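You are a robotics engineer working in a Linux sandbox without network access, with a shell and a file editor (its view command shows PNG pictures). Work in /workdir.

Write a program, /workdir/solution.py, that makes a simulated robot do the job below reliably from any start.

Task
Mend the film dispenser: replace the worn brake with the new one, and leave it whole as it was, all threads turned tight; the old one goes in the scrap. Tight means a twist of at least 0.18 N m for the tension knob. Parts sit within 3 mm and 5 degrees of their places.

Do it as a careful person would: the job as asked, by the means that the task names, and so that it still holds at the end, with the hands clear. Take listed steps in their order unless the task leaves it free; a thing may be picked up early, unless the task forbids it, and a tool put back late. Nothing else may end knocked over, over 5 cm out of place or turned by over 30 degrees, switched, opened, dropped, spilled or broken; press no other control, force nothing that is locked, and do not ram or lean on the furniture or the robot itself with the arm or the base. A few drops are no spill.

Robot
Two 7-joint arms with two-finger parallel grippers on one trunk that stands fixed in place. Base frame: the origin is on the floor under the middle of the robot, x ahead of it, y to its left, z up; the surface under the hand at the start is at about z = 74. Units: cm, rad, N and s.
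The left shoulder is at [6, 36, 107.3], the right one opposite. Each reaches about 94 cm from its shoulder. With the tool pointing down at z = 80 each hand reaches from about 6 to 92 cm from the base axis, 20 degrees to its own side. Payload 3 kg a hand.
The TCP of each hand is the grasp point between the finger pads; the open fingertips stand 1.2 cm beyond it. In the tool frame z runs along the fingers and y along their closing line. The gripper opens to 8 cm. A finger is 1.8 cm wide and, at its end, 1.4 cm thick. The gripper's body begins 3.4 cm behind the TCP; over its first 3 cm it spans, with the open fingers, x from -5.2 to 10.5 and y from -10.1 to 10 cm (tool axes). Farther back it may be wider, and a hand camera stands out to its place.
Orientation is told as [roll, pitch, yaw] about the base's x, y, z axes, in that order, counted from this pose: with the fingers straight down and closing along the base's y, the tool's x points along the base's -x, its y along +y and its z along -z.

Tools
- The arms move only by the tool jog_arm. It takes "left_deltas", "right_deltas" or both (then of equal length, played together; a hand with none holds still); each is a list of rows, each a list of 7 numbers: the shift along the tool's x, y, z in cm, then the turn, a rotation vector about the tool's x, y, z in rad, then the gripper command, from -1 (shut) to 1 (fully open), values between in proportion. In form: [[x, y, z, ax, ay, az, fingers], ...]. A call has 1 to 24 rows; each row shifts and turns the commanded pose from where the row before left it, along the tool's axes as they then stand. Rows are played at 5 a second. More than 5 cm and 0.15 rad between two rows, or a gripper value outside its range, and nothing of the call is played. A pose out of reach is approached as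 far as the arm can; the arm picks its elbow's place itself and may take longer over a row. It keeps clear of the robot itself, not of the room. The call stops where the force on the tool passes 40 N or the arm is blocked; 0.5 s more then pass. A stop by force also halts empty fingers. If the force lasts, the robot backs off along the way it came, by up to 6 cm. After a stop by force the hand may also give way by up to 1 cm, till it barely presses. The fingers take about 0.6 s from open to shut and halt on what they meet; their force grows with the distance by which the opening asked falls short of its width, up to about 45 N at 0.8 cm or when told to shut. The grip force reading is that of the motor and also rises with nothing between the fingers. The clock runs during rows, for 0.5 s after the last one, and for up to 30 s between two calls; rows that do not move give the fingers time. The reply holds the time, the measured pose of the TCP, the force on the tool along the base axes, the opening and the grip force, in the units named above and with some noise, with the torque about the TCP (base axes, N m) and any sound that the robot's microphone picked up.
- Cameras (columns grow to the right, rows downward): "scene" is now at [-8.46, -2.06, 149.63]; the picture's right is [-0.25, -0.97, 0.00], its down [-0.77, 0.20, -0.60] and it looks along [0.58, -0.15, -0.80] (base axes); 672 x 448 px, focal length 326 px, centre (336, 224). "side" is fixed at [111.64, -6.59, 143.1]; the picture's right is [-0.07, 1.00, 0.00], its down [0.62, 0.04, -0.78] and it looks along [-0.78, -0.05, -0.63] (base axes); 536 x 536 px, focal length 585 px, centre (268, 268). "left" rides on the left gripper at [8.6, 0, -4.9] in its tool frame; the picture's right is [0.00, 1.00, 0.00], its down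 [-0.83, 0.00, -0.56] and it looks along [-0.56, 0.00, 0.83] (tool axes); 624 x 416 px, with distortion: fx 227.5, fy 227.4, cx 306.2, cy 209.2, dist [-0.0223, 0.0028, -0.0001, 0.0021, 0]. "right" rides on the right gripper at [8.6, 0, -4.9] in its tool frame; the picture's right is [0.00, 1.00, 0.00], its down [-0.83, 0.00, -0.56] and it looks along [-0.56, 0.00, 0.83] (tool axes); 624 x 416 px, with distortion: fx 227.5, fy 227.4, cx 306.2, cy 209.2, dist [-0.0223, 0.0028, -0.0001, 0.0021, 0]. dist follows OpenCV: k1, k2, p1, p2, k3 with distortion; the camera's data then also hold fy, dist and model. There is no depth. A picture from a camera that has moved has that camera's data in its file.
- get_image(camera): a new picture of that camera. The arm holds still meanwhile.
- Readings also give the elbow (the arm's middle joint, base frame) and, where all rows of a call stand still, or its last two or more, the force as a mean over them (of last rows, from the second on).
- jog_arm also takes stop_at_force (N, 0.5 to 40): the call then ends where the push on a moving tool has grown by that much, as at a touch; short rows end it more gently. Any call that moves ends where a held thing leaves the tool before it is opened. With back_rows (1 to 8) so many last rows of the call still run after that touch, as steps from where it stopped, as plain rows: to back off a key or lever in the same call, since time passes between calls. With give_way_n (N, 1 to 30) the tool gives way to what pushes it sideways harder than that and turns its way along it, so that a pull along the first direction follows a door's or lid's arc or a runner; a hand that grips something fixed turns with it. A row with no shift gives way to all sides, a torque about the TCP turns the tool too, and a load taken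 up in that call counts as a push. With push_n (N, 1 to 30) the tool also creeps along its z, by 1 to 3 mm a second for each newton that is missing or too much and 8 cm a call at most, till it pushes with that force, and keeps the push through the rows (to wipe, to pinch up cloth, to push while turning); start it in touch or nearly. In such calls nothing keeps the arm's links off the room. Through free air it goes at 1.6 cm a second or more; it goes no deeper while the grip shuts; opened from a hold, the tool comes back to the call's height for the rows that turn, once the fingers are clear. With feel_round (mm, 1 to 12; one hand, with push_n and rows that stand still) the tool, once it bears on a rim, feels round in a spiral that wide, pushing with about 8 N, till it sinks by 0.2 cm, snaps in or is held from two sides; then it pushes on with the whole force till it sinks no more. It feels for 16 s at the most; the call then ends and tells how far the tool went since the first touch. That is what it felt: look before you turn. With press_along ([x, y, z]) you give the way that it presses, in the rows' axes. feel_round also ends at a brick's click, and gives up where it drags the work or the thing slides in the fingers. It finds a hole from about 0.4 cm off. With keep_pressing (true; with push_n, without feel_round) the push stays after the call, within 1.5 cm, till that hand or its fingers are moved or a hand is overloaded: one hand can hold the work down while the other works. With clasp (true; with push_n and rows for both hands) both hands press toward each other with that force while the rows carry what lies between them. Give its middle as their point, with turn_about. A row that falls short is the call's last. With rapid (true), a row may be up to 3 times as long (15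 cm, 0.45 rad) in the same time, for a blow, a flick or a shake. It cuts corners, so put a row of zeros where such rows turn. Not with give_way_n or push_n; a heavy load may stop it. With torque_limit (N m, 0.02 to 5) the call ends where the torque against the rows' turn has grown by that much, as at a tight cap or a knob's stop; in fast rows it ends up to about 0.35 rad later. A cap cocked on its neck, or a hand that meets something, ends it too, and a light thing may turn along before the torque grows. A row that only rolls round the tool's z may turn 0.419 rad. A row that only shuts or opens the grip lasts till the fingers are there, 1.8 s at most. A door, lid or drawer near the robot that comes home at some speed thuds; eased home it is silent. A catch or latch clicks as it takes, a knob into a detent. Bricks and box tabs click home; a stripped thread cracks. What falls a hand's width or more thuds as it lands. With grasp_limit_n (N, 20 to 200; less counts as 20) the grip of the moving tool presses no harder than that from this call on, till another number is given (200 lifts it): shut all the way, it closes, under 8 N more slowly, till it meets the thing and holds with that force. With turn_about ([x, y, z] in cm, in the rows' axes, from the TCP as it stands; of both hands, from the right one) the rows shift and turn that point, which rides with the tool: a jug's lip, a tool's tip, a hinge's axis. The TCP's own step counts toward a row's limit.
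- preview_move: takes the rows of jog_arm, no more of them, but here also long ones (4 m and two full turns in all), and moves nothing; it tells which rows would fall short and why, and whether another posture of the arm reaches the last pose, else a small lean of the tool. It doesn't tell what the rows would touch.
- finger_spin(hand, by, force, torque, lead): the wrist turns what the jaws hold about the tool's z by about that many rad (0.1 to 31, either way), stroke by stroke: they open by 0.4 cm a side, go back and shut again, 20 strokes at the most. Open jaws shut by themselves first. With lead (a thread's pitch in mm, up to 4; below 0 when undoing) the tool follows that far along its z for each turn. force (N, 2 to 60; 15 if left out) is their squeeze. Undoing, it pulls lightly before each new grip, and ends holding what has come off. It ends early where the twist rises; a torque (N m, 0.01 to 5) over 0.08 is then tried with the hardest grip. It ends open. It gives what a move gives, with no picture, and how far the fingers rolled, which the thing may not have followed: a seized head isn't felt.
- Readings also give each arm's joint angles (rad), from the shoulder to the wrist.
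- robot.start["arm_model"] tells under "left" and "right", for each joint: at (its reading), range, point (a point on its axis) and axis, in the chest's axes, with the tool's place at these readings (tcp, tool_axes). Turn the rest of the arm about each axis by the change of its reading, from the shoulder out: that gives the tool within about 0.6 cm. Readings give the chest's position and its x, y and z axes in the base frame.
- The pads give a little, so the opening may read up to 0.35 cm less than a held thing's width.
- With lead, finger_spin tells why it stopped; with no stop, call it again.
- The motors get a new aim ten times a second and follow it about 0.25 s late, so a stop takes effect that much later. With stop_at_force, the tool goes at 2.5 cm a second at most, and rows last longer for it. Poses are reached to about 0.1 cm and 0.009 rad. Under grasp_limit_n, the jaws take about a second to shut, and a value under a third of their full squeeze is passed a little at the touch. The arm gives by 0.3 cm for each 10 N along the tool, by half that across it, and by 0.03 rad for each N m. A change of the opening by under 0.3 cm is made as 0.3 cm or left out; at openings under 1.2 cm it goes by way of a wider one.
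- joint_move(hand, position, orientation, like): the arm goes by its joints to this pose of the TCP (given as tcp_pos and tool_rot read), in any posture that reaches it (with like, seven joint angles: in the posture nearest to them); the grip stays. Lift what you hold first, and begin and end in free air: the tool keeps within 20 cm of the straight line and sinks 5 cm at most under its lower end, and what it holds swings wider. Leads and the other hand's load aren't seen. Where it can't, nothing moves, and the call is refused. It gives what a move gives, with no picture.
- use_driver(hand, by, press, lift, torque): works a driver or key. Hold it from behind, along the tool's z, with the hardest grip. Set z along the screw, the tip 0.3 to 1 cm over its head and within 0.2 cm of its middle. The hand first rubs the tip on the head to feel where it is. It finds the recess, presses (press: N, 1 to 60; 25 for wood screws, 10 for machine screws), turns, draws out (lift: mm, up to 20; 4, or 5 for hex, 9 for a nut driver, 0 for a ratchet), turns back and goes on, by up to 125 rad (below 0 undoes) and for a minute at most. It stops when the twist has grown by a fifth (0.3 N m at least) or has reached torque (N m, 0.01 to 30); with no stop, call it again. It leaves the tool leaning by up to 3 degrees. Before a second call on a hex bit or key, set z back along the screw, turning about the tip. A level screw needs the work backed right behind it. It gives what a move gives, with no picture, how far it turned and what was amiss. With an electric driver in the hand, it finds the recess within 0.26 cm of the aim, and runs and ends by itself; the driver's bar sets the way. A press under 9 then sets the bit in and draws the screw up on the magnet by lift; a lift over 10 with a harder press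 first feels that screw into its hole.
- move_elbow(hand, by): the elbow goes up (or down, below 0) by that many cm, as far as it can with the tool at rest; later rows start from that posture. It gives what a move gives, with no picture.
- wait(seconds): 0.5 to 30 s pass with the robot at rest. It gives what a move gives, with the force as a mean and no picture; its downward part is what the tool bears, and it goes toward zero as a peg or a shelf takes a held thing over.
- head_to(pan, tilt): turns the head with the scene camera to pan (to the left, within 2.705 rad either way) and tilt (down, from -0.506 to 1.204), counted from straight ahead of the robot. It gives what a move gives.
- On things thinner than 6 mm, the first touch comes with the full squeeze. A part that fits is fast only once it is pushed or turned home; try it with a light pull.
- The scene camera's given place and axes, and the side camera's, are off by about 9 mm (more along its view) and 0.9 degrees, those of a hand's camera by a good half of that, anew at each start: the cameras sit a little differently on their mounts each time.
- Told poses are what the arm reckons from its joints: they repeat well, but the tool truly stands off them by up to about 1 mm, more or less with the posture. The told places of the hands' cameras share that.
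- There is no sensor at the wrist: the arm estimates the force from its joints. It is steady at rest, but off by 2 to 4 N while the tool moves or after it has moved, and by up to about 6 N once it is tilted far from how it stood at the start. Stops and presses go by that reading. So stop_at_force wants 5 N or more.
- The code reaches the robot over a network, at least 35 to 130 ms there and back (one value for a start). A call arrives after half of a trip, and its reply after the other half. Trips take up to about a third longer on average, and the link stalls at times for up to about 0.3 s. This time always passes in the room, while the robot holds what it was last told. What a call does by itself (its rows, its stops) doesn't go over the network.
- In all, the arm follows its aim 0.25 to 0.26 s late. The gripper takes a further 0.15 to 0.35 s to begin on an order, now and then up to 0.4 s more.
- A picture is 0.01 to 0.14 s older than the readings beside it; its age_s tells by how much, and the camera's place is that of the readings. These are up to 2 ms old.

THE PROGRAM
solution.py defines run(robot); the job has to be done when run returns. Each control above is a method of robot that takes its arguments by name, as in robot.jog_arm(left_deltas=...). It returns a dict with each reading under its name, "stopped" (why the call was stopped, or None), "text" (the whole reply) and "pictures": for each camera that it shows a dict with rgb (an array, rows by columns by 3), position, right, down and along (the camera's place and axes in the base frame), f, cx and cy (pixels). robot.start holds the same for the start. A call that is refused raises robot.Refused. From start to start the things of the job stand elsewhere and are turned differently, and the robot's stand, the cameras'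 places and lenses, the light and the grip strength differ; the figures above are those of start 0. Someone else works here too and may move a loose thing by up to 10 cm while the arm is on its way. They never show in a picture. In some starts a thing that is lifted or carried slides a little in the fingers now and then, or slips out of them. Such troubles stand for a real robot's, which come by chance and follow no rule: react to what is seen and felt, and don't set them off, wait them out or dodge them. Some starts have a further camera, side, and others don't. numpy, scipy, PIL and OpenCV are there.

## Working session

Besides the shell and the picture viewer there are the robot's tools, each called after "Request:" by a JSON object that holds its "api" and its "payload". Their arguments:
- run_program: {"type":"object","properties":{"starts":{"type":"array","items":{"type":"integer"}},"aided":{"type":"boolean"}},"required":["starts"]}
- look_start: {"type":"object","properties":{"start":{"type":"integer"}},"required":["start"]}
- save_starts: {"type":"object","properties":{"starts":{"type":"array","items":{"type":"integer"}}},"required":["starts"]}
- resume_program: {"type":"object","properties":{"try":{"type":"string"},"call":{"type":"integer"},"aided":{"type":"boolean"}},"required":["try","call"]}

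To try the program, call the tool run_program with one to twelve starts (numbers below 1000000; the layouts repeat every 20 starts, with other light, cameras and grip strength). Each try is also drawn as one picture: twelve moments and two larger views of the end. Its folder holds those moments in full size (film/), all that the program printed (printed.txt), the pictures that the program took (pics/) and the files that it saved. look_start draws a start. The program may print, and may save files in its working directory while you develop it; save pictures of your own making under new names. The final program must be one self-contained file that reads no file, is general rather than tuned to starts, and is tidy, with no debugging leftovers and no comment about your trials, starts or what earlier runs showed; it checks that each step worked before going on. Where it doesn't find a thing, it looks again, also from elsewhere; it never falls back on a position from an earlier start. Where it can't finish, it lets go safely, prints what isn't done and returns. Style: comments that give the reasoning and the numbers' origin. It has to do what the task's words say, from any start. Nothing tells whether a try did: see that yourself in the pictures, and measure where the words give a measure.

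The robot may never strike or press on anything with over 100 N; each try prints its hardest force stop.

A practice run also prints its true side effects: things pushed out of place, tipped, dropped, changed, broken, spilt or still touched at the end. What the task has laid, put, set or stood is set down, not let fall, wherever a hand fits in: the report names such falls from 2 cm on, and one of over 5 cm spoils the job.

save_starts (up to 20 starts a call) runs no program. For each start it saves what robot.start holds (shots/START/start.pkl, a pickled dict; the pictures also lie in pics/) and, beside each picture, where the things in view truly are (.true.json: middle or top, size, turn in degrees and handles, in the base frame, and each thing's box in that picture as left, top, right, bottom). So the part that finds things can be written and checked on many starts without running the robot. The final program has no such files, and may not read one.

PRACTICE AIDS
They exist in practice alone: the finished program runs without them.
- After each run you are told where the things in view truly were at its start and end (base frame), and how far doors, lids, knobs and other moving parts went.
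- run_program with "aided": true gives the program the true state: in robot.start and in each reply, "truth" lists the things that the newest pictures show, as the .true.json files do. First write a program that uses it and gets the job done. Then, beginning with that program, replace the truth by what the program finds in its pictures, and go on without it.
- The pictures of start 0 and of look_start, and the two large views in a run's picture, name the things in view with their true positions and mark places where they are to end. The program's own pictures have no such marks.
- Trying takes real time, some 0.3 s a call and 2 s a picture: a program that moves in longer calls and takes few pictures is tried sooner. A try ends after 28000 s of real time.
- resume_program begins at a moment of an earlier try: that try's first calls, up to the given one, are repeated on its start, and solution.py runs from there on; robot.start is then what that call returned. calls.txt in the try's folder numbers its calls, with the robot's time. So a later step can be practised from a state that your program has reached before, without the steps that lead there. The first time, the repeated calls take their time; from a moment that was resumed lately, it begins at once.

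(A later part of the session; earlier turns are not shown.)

Request:
{"api": "run_program", "payload": {"starts": [1020,1021,1022,1023,1024,1025,1026,1027,1028,1029], "aided": false}}

```text
start 1020: the program ran to its end; ended at 411 s after 227 calls; force stops 0; side effects: none; picture: runs/031_start1020/film.png
truly, at the start (base frame, cm): film dispenser stand middle [44.2, -11.5, 81.7], turned -90.0 degrees; new brake middle [33.1, -25.8, 75.6], turned -121.0 degrees; narrow film roll middle [44.2, -11.5, 81.8], turned -90.0 degrees; top hub middle [44.2, -11.5, 86.4], turned -90.0 degrees; tension knob middle [44.2, -11.5, 89.2], turned -90.0 degrees; worn brake middle [44.2, -11.5, 77.2], turned -90.0 degrees; scrap top [48.0, 2.8, 74.4], turned 90.0 degrees; screw tin middle [44.5, -41.5, 75.0], turned -100.0 degrees; caster wheel middle [45.4, 17.5, 81.7], turned to -0.0 degrees (shut 0.0, open 360.0); caster wheel middle [53.4, 17.5, 81.7], turned to 0.0 degrees (shut 0.0, open 360.0); doorstop middle [34.0, -41.5, 75.1], turned 175.0 degrees; hook pack middle [54.5, -41.5, 75.0], turned -92.0 degrees; remote middle [36.5, -49.2, 74.9], turned -87.0 degrees; pin pack middle [51.5, -49.2, 75.0], turned -84.0 degrees; brake caster middle [53.2, 17.5, 78.4], turned 0.0 degrees; plain caster middle [44.2, 17.5, 78.4], turned 0.0 degrees
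truly, at the end (base frame, cm): film dispenser stand middle [44.0, -11.2, 81.7], turned -95.0 degrees; new brake middle [44.0, -11.2, 77.2], turned -152.0 degrees; narrow film roll middle [43.9, -11.1, 81.8], turned -95.0 degrees; top hub middle [44.0, -11.2, 86.4], turned -95.0 degrees; tension knob middle [44.0, -11.2, 89.2], turned 12.0 degrees; worn brake middle [47.7, 3.0, 76.0], turned -165.0 degrees; scrap top [48.0, 2.8, 74.4], turned 90.0 degrees; scrap tray middle [48.0, 2.8, 75.4], turned -90.0 degrees; caster wheel middle [45.4, 17.5, 81.7], turned to -0.0 degrees (shut 0.0, open 360.0); caster wheel middle [53.4, 17.5, 81.7], turned to 0.0 degrees (shut 0.0, open 360.0); plain caster middle [44.2, 17.5, 78.4], turned 0.0 degrees; brake caster middle [53.2, 17.5, 78.4], turned 0.0 degrees; caster wheel middle [45.4, 24.5, 81.7], turned to -0.0 degrees (shut 0.0, open 360.0); caster wheel middle [53.4, 24.5, 81.7], turned to 0.0 degrees (shut 0.0, open 360.0); caster block middle [48.0, 21.0, 75.7], turned -90.0 degrees; plain caster middle [44.2, 24.5, 78.4], turned 0.0 degrees
truly, parts that move: caster wheel turns from 0 (shut) to 360 (open) degrees: -0 at the start, -0 to -0 on the way, -0 at the end; caster wheel turns from 0 (shut) to 360 (open) degrees: 0 at the start, 0 to 0 on the way, 0 at the end; red parts box inner wall turns from 90 (shut) to 0 (open) degrees: -0 at the start, -0 to -0 on the way, -0 at the end; red parts box wall top turns from 90 (shut) to 0 (open) degrees: -0 at the start, -0 to -0 on the way, -0 at the end; red parts box front wall turns from 90 (shut) to 0 (open) degrees: -0 at the start, -0 to -0 on the way, -0 at the end; caster wheel turns from 0 (shut) to 360 (open) degrees: -0 at the start, -0 to -0 on the way,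 -0 at the end; caster wheel turns from 0 (shut) to 360 (open) degrees: 0 at the start, 0 to 0 on the way, 0 at the end; caster wheel turns from 0 (shut) to 360 (open) degrees: 0 at the start, 0 to 0 on the way, 0 at the end
The dispenser is mended.

start 1021: the program ran to its end; ended at 386 s after 218 calls; force stops 0; side effects: none; picture: runs/031_start1021/film.png
truly, at the start (base frame, cm): film dispenser stand middle [40.8, -3.6, 81.7], turned -93.0 degrees; new brake middle [54.4, -3.3, 75.6], turned -11.0 degrees; narrow film roll middle [40.8, -3.6, 81.8], turned -93.0 degrees; top hub middle [40.8, -3.6, 86.4], turned -93.0 degrees; tension knob middle [40.8, -3.6, 89.2], turned -93.0 degrees; worn brake middle [40.8, -3.6, 77.2], turned -93.0 degrees; scrap top [48.0, 12.8, 74.4], turned 90.0 degrees; caster wheel middle [53.4, 27.5, 81.7], turned to 0.0 degrees (shut 0.0, open 360.0); caster wheel middle [53.4, 34.5, 81.7], turned to 0.0 degrees (shut 0.0, open 360.0); brake caster middle [53.2, 27.5, 78.4], turned 0.0 degrees; caster wheel middle [45.4, 27.5, 81.7], turned to -0.0 degrees (shut 0.0, open 360.0); brake caster middle [53.2, 34.5, 78.4], turned 0.0 degrees; caster wheel middle [45.4, 34.5, 81.7], turned to -0.0 degrees (shut 0.0, open 360.0); hook pack middle [54.5, -31.5, 75.0], turned -92.0 degrees; plain caster middle [44.3, 27.5, 78.4], turned 0.0 degrees; caster block middle [48.0, 31.0, 75.7], turned -90.0 degrees
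truly, at the end (base frame, cm): film dispenser stand middle [40.7, -3.7, 81.7], turned -95.0 degrees; new brake middle [40.7, -3.7, 77.2], turned 154.0 degrees; narrow film roll middle [40.8, -3.8, 81.8], turned -95.0 degrees; top hub middle [40.7, -3.7, 86.4], turned -95.0 degrees; tension knob middle [40.7, -3.7, 89.2], turned -5.0 degrees; worn brake middle [48.1, 12.6, 76.0], turned -28.0 degrees; scrap top [48.0, 12.8, 74.4], turned 90.0 degrees; scrap tray middle [48.0, 12.8, 75.4], turned -90.0 degrees; caster wheel middle [45.4, 27.5, 81.7], turned to -0.0 degrees (shut 0.0, open 360.0); caster wheel middle [53.4, 27.5, 81.7], turned to 0.0 degrees (shut 0.0, open 360.0); plain caster middle [44.3, 27.5, 78.4], turned 0.0 degrees; brake caster middle [53.2, 27.5, 78.4], turned 0.0 degrees; caster wheel middle [45.4, 34.5, 81.7], turned to -0.0 degrees (shut 0.0, open 360.0); caster wheel middle [53.4, 34.5, 81.7], turned to 0.0 degrees (shut 0.0, open 360.0); caster block middle [48.0, 31.0, 75.7], turned -90.0 degrees; plain caster middle [44.3, 34.5, 78.4], turned 0.0 degrees
truly, parts that move: caster wheel turns from 0 (shut) to 360 (open) degrees: 0 at the start, 0 to 0 on the way, 0 at the end; caster wheel turns from 0 (shut) to 360 (open) degrees: 0 at the start, 0 to 0 on the way, 0 at the end; caster wheel turns from 0 (shut) to 360 (open) degrees: -0 at the start, -0 to -0 on the way, -0 at the end; caster wheel turns from 0 (shut) to 360 (open) degrees: -0 at the start, -0 to -0 on the way, -0 at the end; red parts box inner wall turns from 90 (shut) to 0 (open) degrees: -0 at the start, -0 to -0 on the way, -0 at the end; red parts box wall top turns from 90 (shut) to 0 (open) degrees: -0 at the start, -0 to -0 on the way, -0 at the end; caster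 wheel turns from 0 (shut) to 360 (open) degrees: -0 at the start, -0 to -0 on the way, -0 at the end; red parts box front wall turns from 90 (shut) to 0 (open) degrees: -0 at the start, -0 to -0 on the way, -0 at the end
The dispenser is mended.

start 1022: the program ran to its end; ended at 410 s after 237 calls; force stops 0; side effects: none; picture: runs/031_start1022/film.png
truly, at the start (base frame, cm): film dispenser stand middle [46.9, -4.3, 81.7], turned -90.0 degrees; new brake middle [34.1, -8.8, 75.6], turned 133.0 degrees; narrow film roll middle [46.9, -4.3, 81.8], turned -90.0 degrees; top hub middle [46.9, -4.3, 86.4], turned -90.0 degrees; tension knob middle [46.9, -4.3, 89.2], turned -90.0 degrees; worn brake middle [46.9, -4.3, 77.2], turned -90.0 degrees; scrap top [48.0, 12.8, 74.4], turned 90.0 degrees; caster wheel middle [53.4, 27.5, 81.7], turned to 0.0 degrees (shut 0.0, open 360.0); caster wheel middle [53.4, 34.5, 81.7], turned to 0.0 degrees (shut 0.0, open 360.0); caster wheel middle [45.4, 27.5, 81.7], turned to -0.0 degrees (shut 0.0, open 360.0); brake caster middle [53.2, 27.5, 78.4], turned 0.0 degrees; caster wheel middle [45.4, 34.5, 81.7], turned to -0.0 degrees (shut 0.0, open 360.0); dispenser leaflet middle [74.2, 5.4, 87.3], turned -89.0 degrees; brake caster middle [53.2, 34.5, 78.4], turned 0.0 degrees; plain caster middle [44.3, 27.5, 78.4], turned 0.0 degrees; hook pack middle [54.5, -31.5, 75.0], turned -92.0 degrees
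truly, at the end (base frame, cm): film dispenser stand middle [46.6, -4.4, 81.7], turned -100.0 degrees; new brake middle [46.5, -4.3, 77.2], turned 125.0 degrees; narrow film roll middle [46.5, -4.3, 81.8], turned -97.0 degrees; top hub middle [46.6, -4.4, 86.4], turned -97.0 degrees; tension knob middle [46.6, -4.4, 89.2], turned -45.0 degrees; worn brake middle [48.8, 12.9, 76.0], turned -73.0 degrees; scrap top [48.0, 12.8, 74.4], turned 90.0 degrees; scrap tray middle [48.0, 12.8, 75.4], turned -90.0 degrees; caster wheel middle [45.4, 27.5, 81.7], turned to -0.0 degrees (shut 0.0, open 360.0); caster wheel middle [53.4, 27.5, 81.7], turned to 0.0 degrees (shut 0.0, open 360.0); plain caster middle [44.3, 27.5, 78.4], turned 0.0 degrees; brake caster middle [53.2, 27.5, 78.4], turned 0.0 degrees; caster wheel middle [45.4, 34.5, 81.7], turned to -0.0 degrees (shut 0.0, open 360.0); dispenser leaflet middle [74.2, 5.4, 87.3], turned -89.0 degrees; caster wheel middle [53.4, 34.5, 81.7], turned to 0.0 degrees (shut 0.0, open 360.0); caster block middle [48.0, 31.0, 75.7], turned -90.0 degrees
truly, parts that move: caster wheel turns from 0 (shut) to 360 (open) degrees: 0 at the start, 0 to 0 on the way, 0 at the end; caster wheel turns from 0 (shut) to 360 (open) degrees: 0 at the start, 0 to 0 on the way, 0 at the end; caster wheel turns from 0 (shut) to 360 (open) degrees: -0 at the start, -0 to -0 on the way, -0 at the end; caster wheel turns from 0 (shut) to 360 (open) degrees: -0 at the start, -0 to -0 on the way, -0 at the end; red parts box inner wall turns from 90 (shut) to 0 (open) degrees: -0 at the start, -0 to -0 on the way, -0 at the end; red parts box wall top turns from 90 (shut) to 0 (open) degrees: -0 at the start, -0 to -0 on the way, -0 at the end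; red parts box front wall turns from 90 (shut) to 0 (open) degrees: -0 at the start, -0 to -0 on the way, -0 at the end; red parts box right front ear turns from 90 (shut) to 0 (open) degrees: -0 at the start, -0 to -0 on the way, -0 at the end
The dispenser is mended.

start 1023: the program ran to its end; ended at 379 s after 215 calls; force stops 0; side effects: none; picture: runs/031_start1023/film.png
truly, at the start (base frame, cm): film dispenser stand middle [38.2, -17.1, 81.7], turned -104.0 degrees; new brake middle [51.9, -9.1, 75.6], turned -16.0 degrees; narrow film roll middle [38.2, -17.1, 81.8], turned -104.0 degrees; top hub middle [38.2, -17.1, 86.4], turned -104.0 degrees; tension knob middle [38.2, -17.1, 89.2], turned -104.0 degrees; worn brake middle [38.2, -17.1, 77.2], turned -104.0 degrees; scrap top [48.0, 7.8, 74.4], turned 90.0 degrees; screw tin middle [44.5, -36.5, 75.0], turned -100.0 degrees; caster wheel middle [53.4, 22.5, 81.7], turned to 0.0 degrees (shut 0.0, open 360.0); hook pack middle [54.5, -36.5, 75.0], turned -92.0 degrees; doorstop middle [34.0, -36.5, 75.1], turned 175.0 degrees; pin pack middle [51.5, -44.2, 75.0], turned -84.0 degrees; remote middle [36.5, -44.2, 74.9], turned -87.0 degrees; caster wheel middle [45.4, 22.5, 81.7], turned to -0.0 degrees (shut 0.0, open 360.0); caster wheel middle [53.4, 29.5, 81.7], turned to 0.0 degrees (shut 0.0, open 360.0); brake caster middle [53.2, 22.5, 78.4], turned 0.0 degrees
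truly, at the end (base frame, cm): film dispenser stand middle [38.1, -17.2, 81.7], turned -105.0 degrees; new brake middle [38.0, -17.2, 77.2], turned 4.0 degrees; narrow film roll middle [38.0, -17.2, 81.8], turned -109.0 degrees; top hub middle [38.0, -17.2, 86.4], turned -108.0 degrees; tension knob middle [38.1, -17.2, 89.2], turned 34.0 degrees; worn brake middle [47.9, 7.8, 76.0], turned 148.0 degrees; scrap top [48.0, 7.8, 74.4], turned 90.0 degrees; scrap tray middle [48.0, 7.8, 75.4], turned -90.0 degrees; caster wheel middle [45.4, 22.5, 81.7], turned to -0.0 degrees (shut 0.0, open 360.0); caster wheel middle [53.4, 22.5, 81.7], turned to 0.0 degrees (shut 0.0, open 360.0); plain caster middle [44.2, 22.5, 78.4], turned 0.0 degrees; brake caster middle [53.2, 22.5, 78.4], turned 0.0 degrees; caster wheel middle [45.4, 29.5, 81.7], turned to -0.0 degrees (shut 0.0, open 360.0); caster wheel middle [53.4, 29.5, 81.7], turned to 0.0 degrees (shut 0.0, open 360.0); caster block middle [48.0, 26.0, 75.7], turned -90.0 degrees; plain caster middle [44.2, 29.5, 78.4], turned 0.0 degrees
truly, parts that move: caster wheel turns from 0 (shut) to 360 (open) degrees: 0 at the start, 0 to 0 on the way, 0 at the end; caster wheel turns from 0 (shut) to 360 (open) degrees: -0 at the start, -0 to -0 on the way, -0 at the end; caster wheel turns from 0 (shut) to 360 (open) degrees: 0 at the start, 0 to 0 on the way, 0 at the end; red parts box inner wall turns from 90 (shut) to 0 (open) degrees: -0 at the start, -0 to -0 on the way, -0 at the end; red parts box wall top turns from 90 (shut) to 0 (open) degrees: -0 at the start, -0 to -0 on the way, -0 at the end; red parts box front wall turns from 90 (shut) to 0 (open) degrees: -0 at the start, -0 to -0 on the way, -0 at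 the end; caster wheel turns from 0 (shut) to 360 (open) degrees: -0 at the start, -0 to -0 on the way, -0 at the end; red parts box left front ear turns from 90 (shut) to 0 (open) degrees: -0 at the start, -0 to -0 on the way, -0 at the end
The dispenser is mended.

start 1024: the program ran to its end; ended at 492 s after 297 calls; force stops 0; side effects: none; picture: runs/031_start1024/film.png
truly, at the start (base frame, cm): film dispenser stand middle [57.4, -6.8, 81.7], turned -100.0 degrees; new brake middle [56.7, -20.2, 75.6], turned 128.0 degrees; narrow film roll middle [57.4, -6.8, 81.8], turned -100.0 degrees; top hub middle [57.4, -6.8, 86.4], turned -100.0 degrees; tension knob middle [57.4, -6.8, 89.2], turned -100.0 degrees; worn brake middle [57.4, -6.8, 77.2], turned -100.0 degrees; scrap top [58.0, 7.8, 74.4], turned 90.0 degrees; caster wheel middle [63.4, 22.5, 81.7], turned to 0.0 degrees (shut 0.0, open 360.0); caster wheel middle [55.4, 22.5, 81.7], turned to -0.0 degrees (shut 0.0, open 360.0); caster wheel middle [63.4, 29.5, 81.7], turned to 0.0 degrees (shut 0.0, open 360.0); caster wheel middle [55.4, 29.5, 81.7], turned to -0.0 degrees (shut 0.0, open 360.0); brake caster middle [63.2, 22.5, 78.4], turned 0.0 degrees; plain caster middle [54.2, 22.5, 78.4], turned 0.0 degrees; brake caster middle [63.2, 29.5, 78.4], turned 0.0 degrees; plain caster middle [54.2, 29.5, 78.4], turned 0.0 degrees; screw tin middle [54.5, -36.5, 75.0], turned -100.0 degrees
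truly, at the end (base frame, cm): film dispenser stand middle [57.3, -6.9, 81.7], turned -106.0 degrees; new brake middle [57.3, -6.8, 77.2], turned 99.0 degrees; narrow film roll middle [57.3, -6.8, 81.8], turned -98.0 degrees; top hub middle [57.3, -6.8, 86.4], turned -98.0 degrees; tension knob middle [57.3, -6.9, 89.2], turned 101.0 degrees; worn brake middle [57.2, 7.8, 76.0], turned -88.0 degrees; scrap top [58.0, 7.8, 74.4], turned 90.0 degrees; scrap tray middle [58.0, 7.8, 75.4], turned -90.0 degrees; caster wheel middle [55.4, 22.5, 81.7], turned to -0.0 degrees (shut 0.0, open 360.0); caster wheel middle [63.4, 22.5, 81.7], turned to 0.0 degrees (shut 0.0, open 360.0); plain caster middle [54.2, 22.5, 78.4], turned 0.0 degrees; brake caster middle [63.2, 22.5, 78.4], turned 0.0 degrees; caster wheel middle [55.4, 29.5, 81.7], turned to -0.0 degrees (shut 0.0, open 360.0); caster block middle [58.0, 26.0, 75.7], turned -90.0 degrees; caster wheel middle [63.4, 29.5, 81.7], turned to 0.0 degrees (shut 0.0, open 360.0); plain caster middle [54.2, 29.5, 78.4], turned 0.0 degrees
truly, parts that move: caster wheel turns from 0 (shut) to 360 (open) degrees: 0 at the start, 0 to 0 on the way, 0 at the end; caster wheel turns from 0 (shut) to 360 (open) degrees: -0 at the start, -0 to -0 on the way, -0 at the end; caster wheel turns from 0 (shut) to 360 (open) degrees: 0 at the start, 0 to 0 on the way, 0 at the end; caster wheel turns from 0 (shut) to 360 (open) degrees: -0 at the start, -0 to -0 on the way, -0 at the end; caster wheel turns from 0 (shut) to 360 (open) degrees: -0 at the start, -0 to -0 on the way, -0 at the end; red parts box inner wall turns from 90 (shut) to 0 (open) degrees: -0 at the start, -0 to -0 on the way, -0 at the end; red parts box wall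 top turns from 90 (shut) to 0 (open) degrees: -0 at the start, -0 to -0 on the way, -0 at the end; red parts box right front ear turns from 90 (shut) to 0 (open) degrees: -0 at the start, -0 to -0 on the way, -0 at the end
Setback: the part slipped out of the fingers
Setback: the knob is not tight yet
The dispenser is mended.

start 1025: the program ran to its end; ended at 396 s after 225 calls; force stops 0; side effects: none; picture: runs/031_start1025/film.png
truly, at the start (base frame, cm): film dispenser stand middle [34.9, 0.5, 81.7], turned -90.0 degrees; new brake middle [47.7, -12.8, 75.6], turned -134.0 degrees; narrow film roll middle [34.9, 0.5, 81.8], turned -90.0 degrees; top hub middle [34.9, 0.5, 86.4], turned -90.0 degrees; tension knob middle [34.9, 0.5, 89.2], turned -90.0 degrees; worn brake middle [34.9, 0.5, 77.2], turned -90.0 degrees; scrap top [52.0, 9.3, 74.4], turned -22.0 degrees; hook pack middle [54.5, -21.5, 75.0], turned -92.0 degrees; screw tin middle [44.5, -21.5, 75.0], turned -100.0 degrees; pin pack middle [51.5, -29.2, 75.0], turned -84.0 degrees; caster wheel middle [53.4, 37.5, 81.7], turned to 0.0 degrees (shut 0.0, open 360.0); caster wheel middle [45.4, 37.5, 81.7], turned to -0.0 degrees (shut 0.0, open 360.0); dispenser leaflet middle [75.4, 6.5, 87.3], turned -78.0 degrees; scrap tray middle [52.0, 9.3, 75.4], turned 158.0 degrees; remote middle [36.5, -29.2, 74.9], turned -87.0 degrees; doorstop middle [34.0, -21.5, 75.1], turned 175.0 degrees
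truly, at the end (base frame, cm): film dispenser stand middle [34.9, 0.5, 81.7], turned -108.0 degrees; new brake middle [34.9, 0.5, 77.2], turned -150.0 degrees; narrow film roll middle [34.8, 0.5, 81.8], turned -131.0 degrees; top hub middle [34.9, 0.6, 86.4], turned -131.0 degrees; tension knob middle [34.9, 0.5, 89.2], turned 56.0 degrees; worn brake middle [51.9, 9.5, 76.0], turned -33.0 degrees; scrap top [52.0, 9.3, 74.4], turned -22.0 degrees; scrap tray middle [52.0, 9.3, 75.4], turned 158.0 degrees; dispenser leaflet middle [75.4, 6.5, 87.3], turned -78.0 degrees; screw tin middle [44.5, -21.5, 75.0], turned -100.0 degrees; hook pack middle [54.5, -21.5, 75.0], turned -92.0 degrees; doorstop middle [34.0, -21.5, 75.1], turned 175.0 degrees; caster wheel middle [45.4, 37.5, 81.7], turned to -0.0 degrees (shut 0.0, open 360.0); caster wheel middle [53.4, 37.5, 81.7], turned to 0.0 degrees (shut 0.0, open 360.0); caster wheel middle [45.4, 44.5, 81.7], turned to -0.0 degrees (shut 0.0, open 360.0); plain caster middle [44.3, 37.5, 78.4], turned 0.0 degrees
truly, parts that move: caster wheel turns from 0 (shut) to 360 (open) degrees: 0 at the start, 0 to 0 on the way, 0 at the end; caster wheel turns from 0 (shut) to 360 (open) degrees: -0 at the start, -0 to -0 on the way, -0 at the end; red parts box inner wall turns from 90 (shut) to 0 (open) degrees: -0 at the start, -0 to -0 on the way, -0 at the end; caster wheel turns from 0 (shut) to 360 (open) degrees: -0 at the start, -0 to -0 on the way, -0 at the end; red parts box wall top turns from 90 (shut) to 0 (open) degrees: -0 at the start, -0 to -0 on the way, -0 at the end; caster wheel turns from 0 (shut) to 360 (open) degrees: -0 at the start, -0 to -0 on the way, -0 at the end; red parts box right front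 ear turns from 90 (shut) to 0 (open) degrees: -0 at the start, -0 to -0 on the way, -0 at the end; caster wheel turns from 0 (shut) to 360 (open) degrees: 0 at the start, 0 to 0 on the way, 0 at the end
The dispenser is mended.

start 1026: the program ran to its end; ended at 392 s after 223 calls; force stops 0; side effects: none; picture: runs/031_start1026/film.png
truly, at the start (base frame, cm): film dispenser stand middle [46.9, -1.5, 81.7], turned -93.0 degrees; new brake middle [40.0, -16.0, 75.6], turned 94.0 degrees; narrow film roll middle [46.9, -1.5, 81.8], turned -93.0 degrees; top hub middle [46.9, -1.5, 86.4], turned -93.0 degrees; tension knob middle [46.9, -1.5, 89.2], turned -93.0 degrees; worn brake middle [46.9, -1.5, 77.2], turned -93.0 degrees; scrap top [48.0, 17.8, 74.4], turned 90.0 degrees; caster wheel middle [53.4, 32.5, 81.7], turned to 0.0 degrees (shut 0.0, open 360.0); caster wheel middle [45.4, 32.5, 81.7], turned to -0.0 degrees (shut 0.0, open 360.0); dispenser leaflet middle [72.4, 8.3, 87.3], turned -102.0 degrees; brake caster middle [53.2, 32.5, 78.4], turned 0.0 degrees; caster wheel middle [53.4, 39.5, 81.7], turned to 0.0 degrees (shut 0.0, open 360.0); caster wheel middle [45.4, 39.5, 81.7], turned to -0.0 degrees (shut 0.0, open 360.0); plain caster middle [44.3, 32.5, 78.4], turned 0.0 degrees; scrap tray middle [48.0, 17.8, 75.4], turned -90.0 degrees; brake caster middle [53.2, 39.5, 78.4], turned 0.0 degrees
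truly, at the end (base frame, cm): film dispenser stand middle [46.8, -1.7, 81.7], turned -98.0 degrees; new brake middle [46.8, -1.8, 77.2], turned 92.0 degrees; narrow film roll middle [46.7, -1.8, 81.8], turned -113.0 degrees; top hub middle [46.8, -1.7, 86.4], turned -113.0 degrees; tension knob middle [46.8, -1.7, 89.2], turned -11.0 degrees; worn brake middle [49.0, 18.0, 76.0], turned -65.0 degrees; scrap top [48.0, 17.8, 74.4], turned 90.0 degrees; scrap tray middle [48.0, 17.8, 75.4], turned -90.0 degrees; caster wheel middle [45.4, 32.5, 81.7], turned to -0.0 degrees (shut 0.0, open 360.0); caster wheel middle [53.4, 32.5, 81.7], turned to 0.0 degrees (shut 0.0, open 360.0); plain caster middle [44.3, 32.5, 78.4], turned 0.0 degrees; brake caster middle [53.2, 32.5, 78.4], turned 0.0 degrees; dispenser leaflet middle [72.4, 8.3, 87.3], turned -102.0 degrees; caster wheel middle [45.4, 39.5, 81.7], turned to -0.0 degrees (shut 0.0, open 360.0); caster wheel middle [53.4, 39.5, 81.7], turned to 0.0 degrees (shut 0.0, open 360.0); caster block middle [48.0, 36.0, 75.7], turned -90.0 degrees
truly, parts that move: caster wheel turns from 0 (shut) to 360 (open) degrees: 0 at the start, 0 to 0 on the way, 0 at the end; caster wheel turns from 0 (shut) to 360 (open) degrees: -0 at the start, -0 to -0 on the way, -0 at the end; caster wheel turns from 0 (shut) to 360 (open) degrees: 0 at the start, 0 to 0 on the way, 0 at the end; caster wheel turns from 0 (shut) to 360 (open) degrees: -0 at the start, -0 to -0 on the way, -0 at the end; caster wheel turns from 0 (shut) to 360 (open) degrees: -0 at the start, -0 to -0 on the way, -0 at the end; red parts box inner wall turns from 90 (shut) to 0 (open) degrees: -0 at the start, -0 to -0 on the way, -0 at the end; red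 parts box wall top turns from 90 (shut) to 0 (open) degrees: -0 at the start, -0 to -0 on the way, -0 at the end; red parts box front wall turns from 90 (shut) to 0 (open) degrees: -0 at the start, -0 to -0 on the way, -0 at the end
The dispenser is mended.

start 1027: the program ran to its end; ended at 390 s after 216 calls; force stops 0; side effects: none; picture: runs/031_start1027/film.png
truly, at the start (base frame, cm): film dispenser stand middle [43.7, -2.4, 81.7], turned -83.0 degrees; new brake middle [58.0, -16.8, 75.6], turned -14.0 degrees; narrow film roll middle [43.7, -2.4, 81.8], turned -83.0 degrees; top hub middle [43.7, -2.4, 86.4], turned -83.0 degrees; tension knob middle [43.7, -2.4, 89.2], turned -83.0 degrees; worn brake middle [43.7, -2.4, 77.2], turned -83.0 degrees; scrap top [48.0, 12.8, 74.4], turned 90.0 degrees; caster wheel middle [53.4, 27.5, 81.7], turned to 0.0 degrees (shut 0.0, open 360.0); caster wheel middle [53.4, 34.5, 81.7], turned to 0.0 degrees (shut 0.0, open 360.0); caster wheel middle [45.4, 27.5, 81.7], turned to -0.0 degrees (shut 0.0, open 360.0); brake caster middle [53.2, 27.5, 78.4], turned 0.0 degrees; caster wheel middle [45.4, 34.5, 81.7], turned to -0.0 degrees (shut 0.0, open 360.0); brake caster middle [53.2, 34.5, 78.4], turned 0.0 degrees; plain caster middle [44.2, 27.5, 78.4], turned 0.0 degrees; caster block middle [48.0, 31.0, 75.7], turned -90.0 degrees; plain caster middle [44.2, 34.5, 78.4], turned 0.0 degrees
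truly, at the end (base frame, cm): film dispenser stand middle [43.6, -2.4, 81.7], turned -87.0 degrees; new brake middle [43.6, -2.5, 77.2], turned -26.0 degrees; narrow film roll middle [43.7, -2.5, 81.8], turned -95.0 degrees; top hub middle [43.6, -2.4, 86.4], turned -95.0 degrees; tension knob middle [43.6, -2.4, 89.2], turned -75.0 degrees; worn brake middle [47.1, 12.8, 76.0], turned -59.0 degrees; scrap top [48.0, 12.8, 74.4], turned 90.0 degrees; scrap tray middle [48.0, 12.8, 75.4], turned -90.0 degrees; caster wheel middle [45.4, 27.5, 81.7], turned to -0.0 degrees (shut 0.0, open 360.0); caster wheel middle [53.4, 27.5, 81.7], turned to 0.0 degrees (shut 0.0, open 360.0); plain caster middle [44.2, 27.5, 78.4], turned 0.0 degrees; brake caster middle [53.2, 27.5, 78.4], turned 0.0 degrees; caster wheel middle [45.4, 34.5, 81.7], turned to -0.0 degrees (shut 0.0, open 360.0); caster wheel middle [53.4, 34.5, 81.7], turned to 0.0 degrees (shut 0.0, open 360.0); caster block middle [48.0, 31.0, 75.7], turned -90.0 degrees; plain caster middle [44.2, 34.5, 78.4], turned 0.0 degrees
truly, parts that move: caster wheel turns from 0 (shut) to 360 (open) degrees: 0 at the start, 0 to 0 on the way, 0 at the end; caster wheel turns from 0 (shut) to 360 (open) degrees: 0 at the start, 0 to 0 on the way, 0 at the end; caster wheel turns from 0 (shut) to 360 (open) degrees: -0 at the start, -0 to -0 on the way, -0 at the end; caster wheel turns from 0 (shut) to 360 (open) degrees: -0 at the start, -0 to -0 on the way, -0 at the end; caster wheel turns from 0 (shut) to 360 (open) degrees: -0 at the start, -0 to -0 on the way, -0 at the end; red parts box inner wall turns from 90 (shut) to 0 (open) degrees: -0 at the start, -0 to -0 on the way, -0 at the end; red parts box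 wall top turns from 90 (shut) to 0 (open) degrees: -0 at the start, -0 to -0 on the way, -0 at the end
The dispenser is mended.

start 1028: the program ran to its end; ended at 423 s after 248 calls; force stops 0; side effects: none; picture: runs/031_start1028/film.png
truly, at the start (base frame, cm): film dispenser stand middle [70.5, -1.4, 81.7], turned -91.0 degrees; new brake middle [76.3, -14.2, 75.6], turned 179.0 degrees; narrow film roll middle [70.5, -1.4, 81.8], turned -91.0 degrees; top hub middle [70.5, -1.4, 86.4], turned -91.0 degrees; tension knob middle [70.5, -1.4, 89.2], turned -91.0 degrees; worn brake middle [70.5, -1.4, 77.2], turned -91.0 degrees; scrap top [73.0, 17.8, 74.4], turned 90.0 degrees; caster wheel middle [70.4, 32.5, 81.7], turned to -0.0 degrees (shut 0.0, open 360.0); plain caster middle [69.2, 32.5, 78.4], turned 0.0 degrees; end bumper middle [58.5, 36.5, 75.3], turned -90.0 degrees; caster wheel middle [70.4, 39.5, 81.7], turned to -0.0 degrees (shut 0.0, open 360.0); caster wheel middle [78.4, 32.5, 81.7], turned to 0.0 degrees (shut 0.0, open 360.0); plain caster middle [69.2, 39.5, 78.4], turned 0.0 degrees; scrap tray middle [73.0, 17.8, 75.4], turned -90.0 degrees; brake caster middle [78.2, 32.5, 78.4], turned 0.0 degrees; doorstop middle [59.0, -26.5, 75.1], turned 175.0 degrees
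truly, at the end (base frame, cm): film dispenser stand middle [70.4, -1.5, 81.7], turned -96.0 degrees; new brake middle [70.5, -1.6, 77.2], turned 169.0 degrees; narrow film roll middle [70.6, -1.6, 81.8], turned -101.0 degrees; top hub middle [70.5, -1.5, 86.4], turned -101.0 degrees; tension knob middle [70.4, -1.5, 89.2], turned -89.0 degrees; worn brake middle [73.2, 18.2, 76.0], turned -9.0 degrees; scrap top [73.0, 17.8, 74.4], turned 90.0 degrees; scrap tray middle [73.0, 17.8, 75.4], turned -90.0 degrees; caster wheel middle [70.4, 32.5, 81.7], turned to -0.0 degrees (shut 0.0, open 360.0); plain caster middle [69.2, 32.5, 78.4], turned 0.0 degrees; caster wheel middle [78.4, 32.5, 81.7], turned to 0.0 degrees (shut 0.0, open 360.0); brake caster middle [78.2, 32.5, 78.4], turned 0.0 degrees; caster wheel middle [70.4, 39.5, 81.7], turned to -0.0 degrees (shut 0.0, open 360.0); end bumper middle [58.5, 36.5, 75.3], turned -90.0 degrees; plain caster middle [69.2, 39.5, 78.4], turned 0.0 degrees; caster block middle [73.0, 36.0, 75.7], turned -90.0 degrees
truly, parts that move: caster wheel turns from 0 (shut) to 360 (open) degrees: -0 at the start, -0 to -0 on the way, -0 at the end; caster wheel turns from 0 (shut) to 360 (open) degrees: -0 at the start, -0 to -0 on the way, -0 at the end; caster wheel turns from 0 (shut) to 360 (open) degrees: 0 at the start, 0 to 0 on the way, 0 at the end; caster wheel turns from 0 (shut) to 360 (open) degrees: -0 at the start, -0 to -0 on the way, -0 at the end; caster wheel turns from 0 (shut) to 360 (open) degrees: 0 at the start, 0 to 0 on the way, 0 at the end; red parts box inner wall turns from 90 (shut) to 0 (open) degrees: -0 at the start, -0 to -0 on the way, -0 at the end; red parts box wall top turns from 90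 (shut) to 0 (open) degrees: -0 at the start, -0 to -0 on the way, -0 at the end; red parts box left front ear turns from 90 (shut) to 0 (open) degrees: -0 at the start, -0 to -0 on the way, -0 at the end
The dispenser is mended.

start 1029: the program ran to its end; ended at 385 s after 220 calls; force stops 0; side effects: none; picture: runs/031_start1029/film.png
truly, at the start (base frame, cm): film dispenser stand middle [51.5, -2.8, 81.7], turned -111.0 degrees; new brake middle [34.6, -14.7, 75.6], turned -10.0 degrees; narrow film roll middle [51.5, -2.8, 81.8], turned -111.0 degrees; top hub middle [51.5, -2.8, 86.4], turned -111.0 degrees; tension knob middle [51.5, -2.8, 89.2], turned -111.0 degrees; worn brake middle [51.5, -2.8, 77.2], turned -111.0 degrees; scrap top [53.0, 12.8, 74.4], turned 90.0 degrees; caster wheel middle [50.4, 27.5, 81.7], turned to -0.0 degrees (shut 0.0, open 360.0); caster wheel middle [58.4, 27.5, 81.7], turned to 0.0 degrees (shut 0.0, open 360.0); caster wheel middle [50.4, 34.5, 81.7], turned to -0.0 degrees (shut 0.0, open 360.0); brake caster middle [58.2, 27.5, 78.4], turned 0.0 degrees; plain caster middle [49.2, 27.5, 78.4], turned 0.0 degrees; caster wheel middle [58.4, 34.5, 81.7], turned to 0.0 degrees (shut 0.0, open 360.0); scrap tray middle [53.0, 12.8, 75.4], turned -90.0 degrees; screw tin middle [49.5, -31.5, 75.0], turned -100.0 degrees; hook pack middle [59.5, -31.5, 75.0], turned -92.0 degrees
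truly, at the end (base frame, cm): film dispenser stand middle [51.5, -3.0, 81.7], turned -114.0 degrees; new brake middle [51.5, -3.0, 77.2], turned -14.0 degrees; narrow film roll middle [51.5, -3.0, 81.8], turned -129.0 degrees; top hub middle [51.5, -3.0, 86.4], turned -129.0 degrees; tension knob middle [51.5, -3.0, 89.2], turned -19.0 degrees; worn brake middle [52.0, 12.7, 76.0], turned -96.0 degrees; scrap top [53.0, 12.8, 74.4], turned 90.0 degrees; scrap tray middle [53.0, 12.8, 75.4], turned -90.0 degrees; caster wheel middle [50.4, 27.5, 81.7], turned to -0.0 degrees (shut 0.0, open 360.0); caster wheel middle [58.4, 27.5, 81.7], turned to 0.0 degrees (shut 0.0, open 360.0); plain caster middle [49.2, 27.5, 78.4], turned 0.0 degrees; brake caster middle [58.2, 27.5, 78.4], turned 0.0 degrees; caster wheel middle [50.4, 34.5, 81.7], turned to -0.0 degrees (shut 0.0, open 360.0); caster wheel middle [58.4, 34.5, 81.7], turned to 0.0 degrees (shut 0.0, open 360.0); caster block middle [53.0, 31.0, 75.7], turned -90.0 degrees; plain caster middle [49.2, 34.5, 78.4], turned 0.0 degrees
truly, parts that move: caster wheel turns from 0 (shut) to 360 (open) degrees: -0 at the start, -0 to -0 on the way, -0 at the end; caster wheel turns from 0 (shut) to 360 (open) degrees: 0 at the start, 0 to 0 on the way, 0 at the end; caster wheel turns from 0 (shut) to 360 (open) degrees: -0 at the start, -0 to -0 on the way, -0 at the end; caster wheel turns from 0 (shut) to 360 (open) degrees: 0 at the start, 0 to 0 on the way, 0 at the end; red parts box inner wall turns from 90 (shut) to 0 (open) degrees: -0 at the start, -0 to -0 on the way, -0 at the end; red parts box wall top turns from 90 (shut) to 0 (open) degrees: -0 at the start, -0 to -0 on the way, -0 at the end;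 red parts box right front ear turns from 90 (shut) to 0 (open) degrees: -0 at the start, -0 to -0 on the way, -0 at the end
The dispenser is mended.
```

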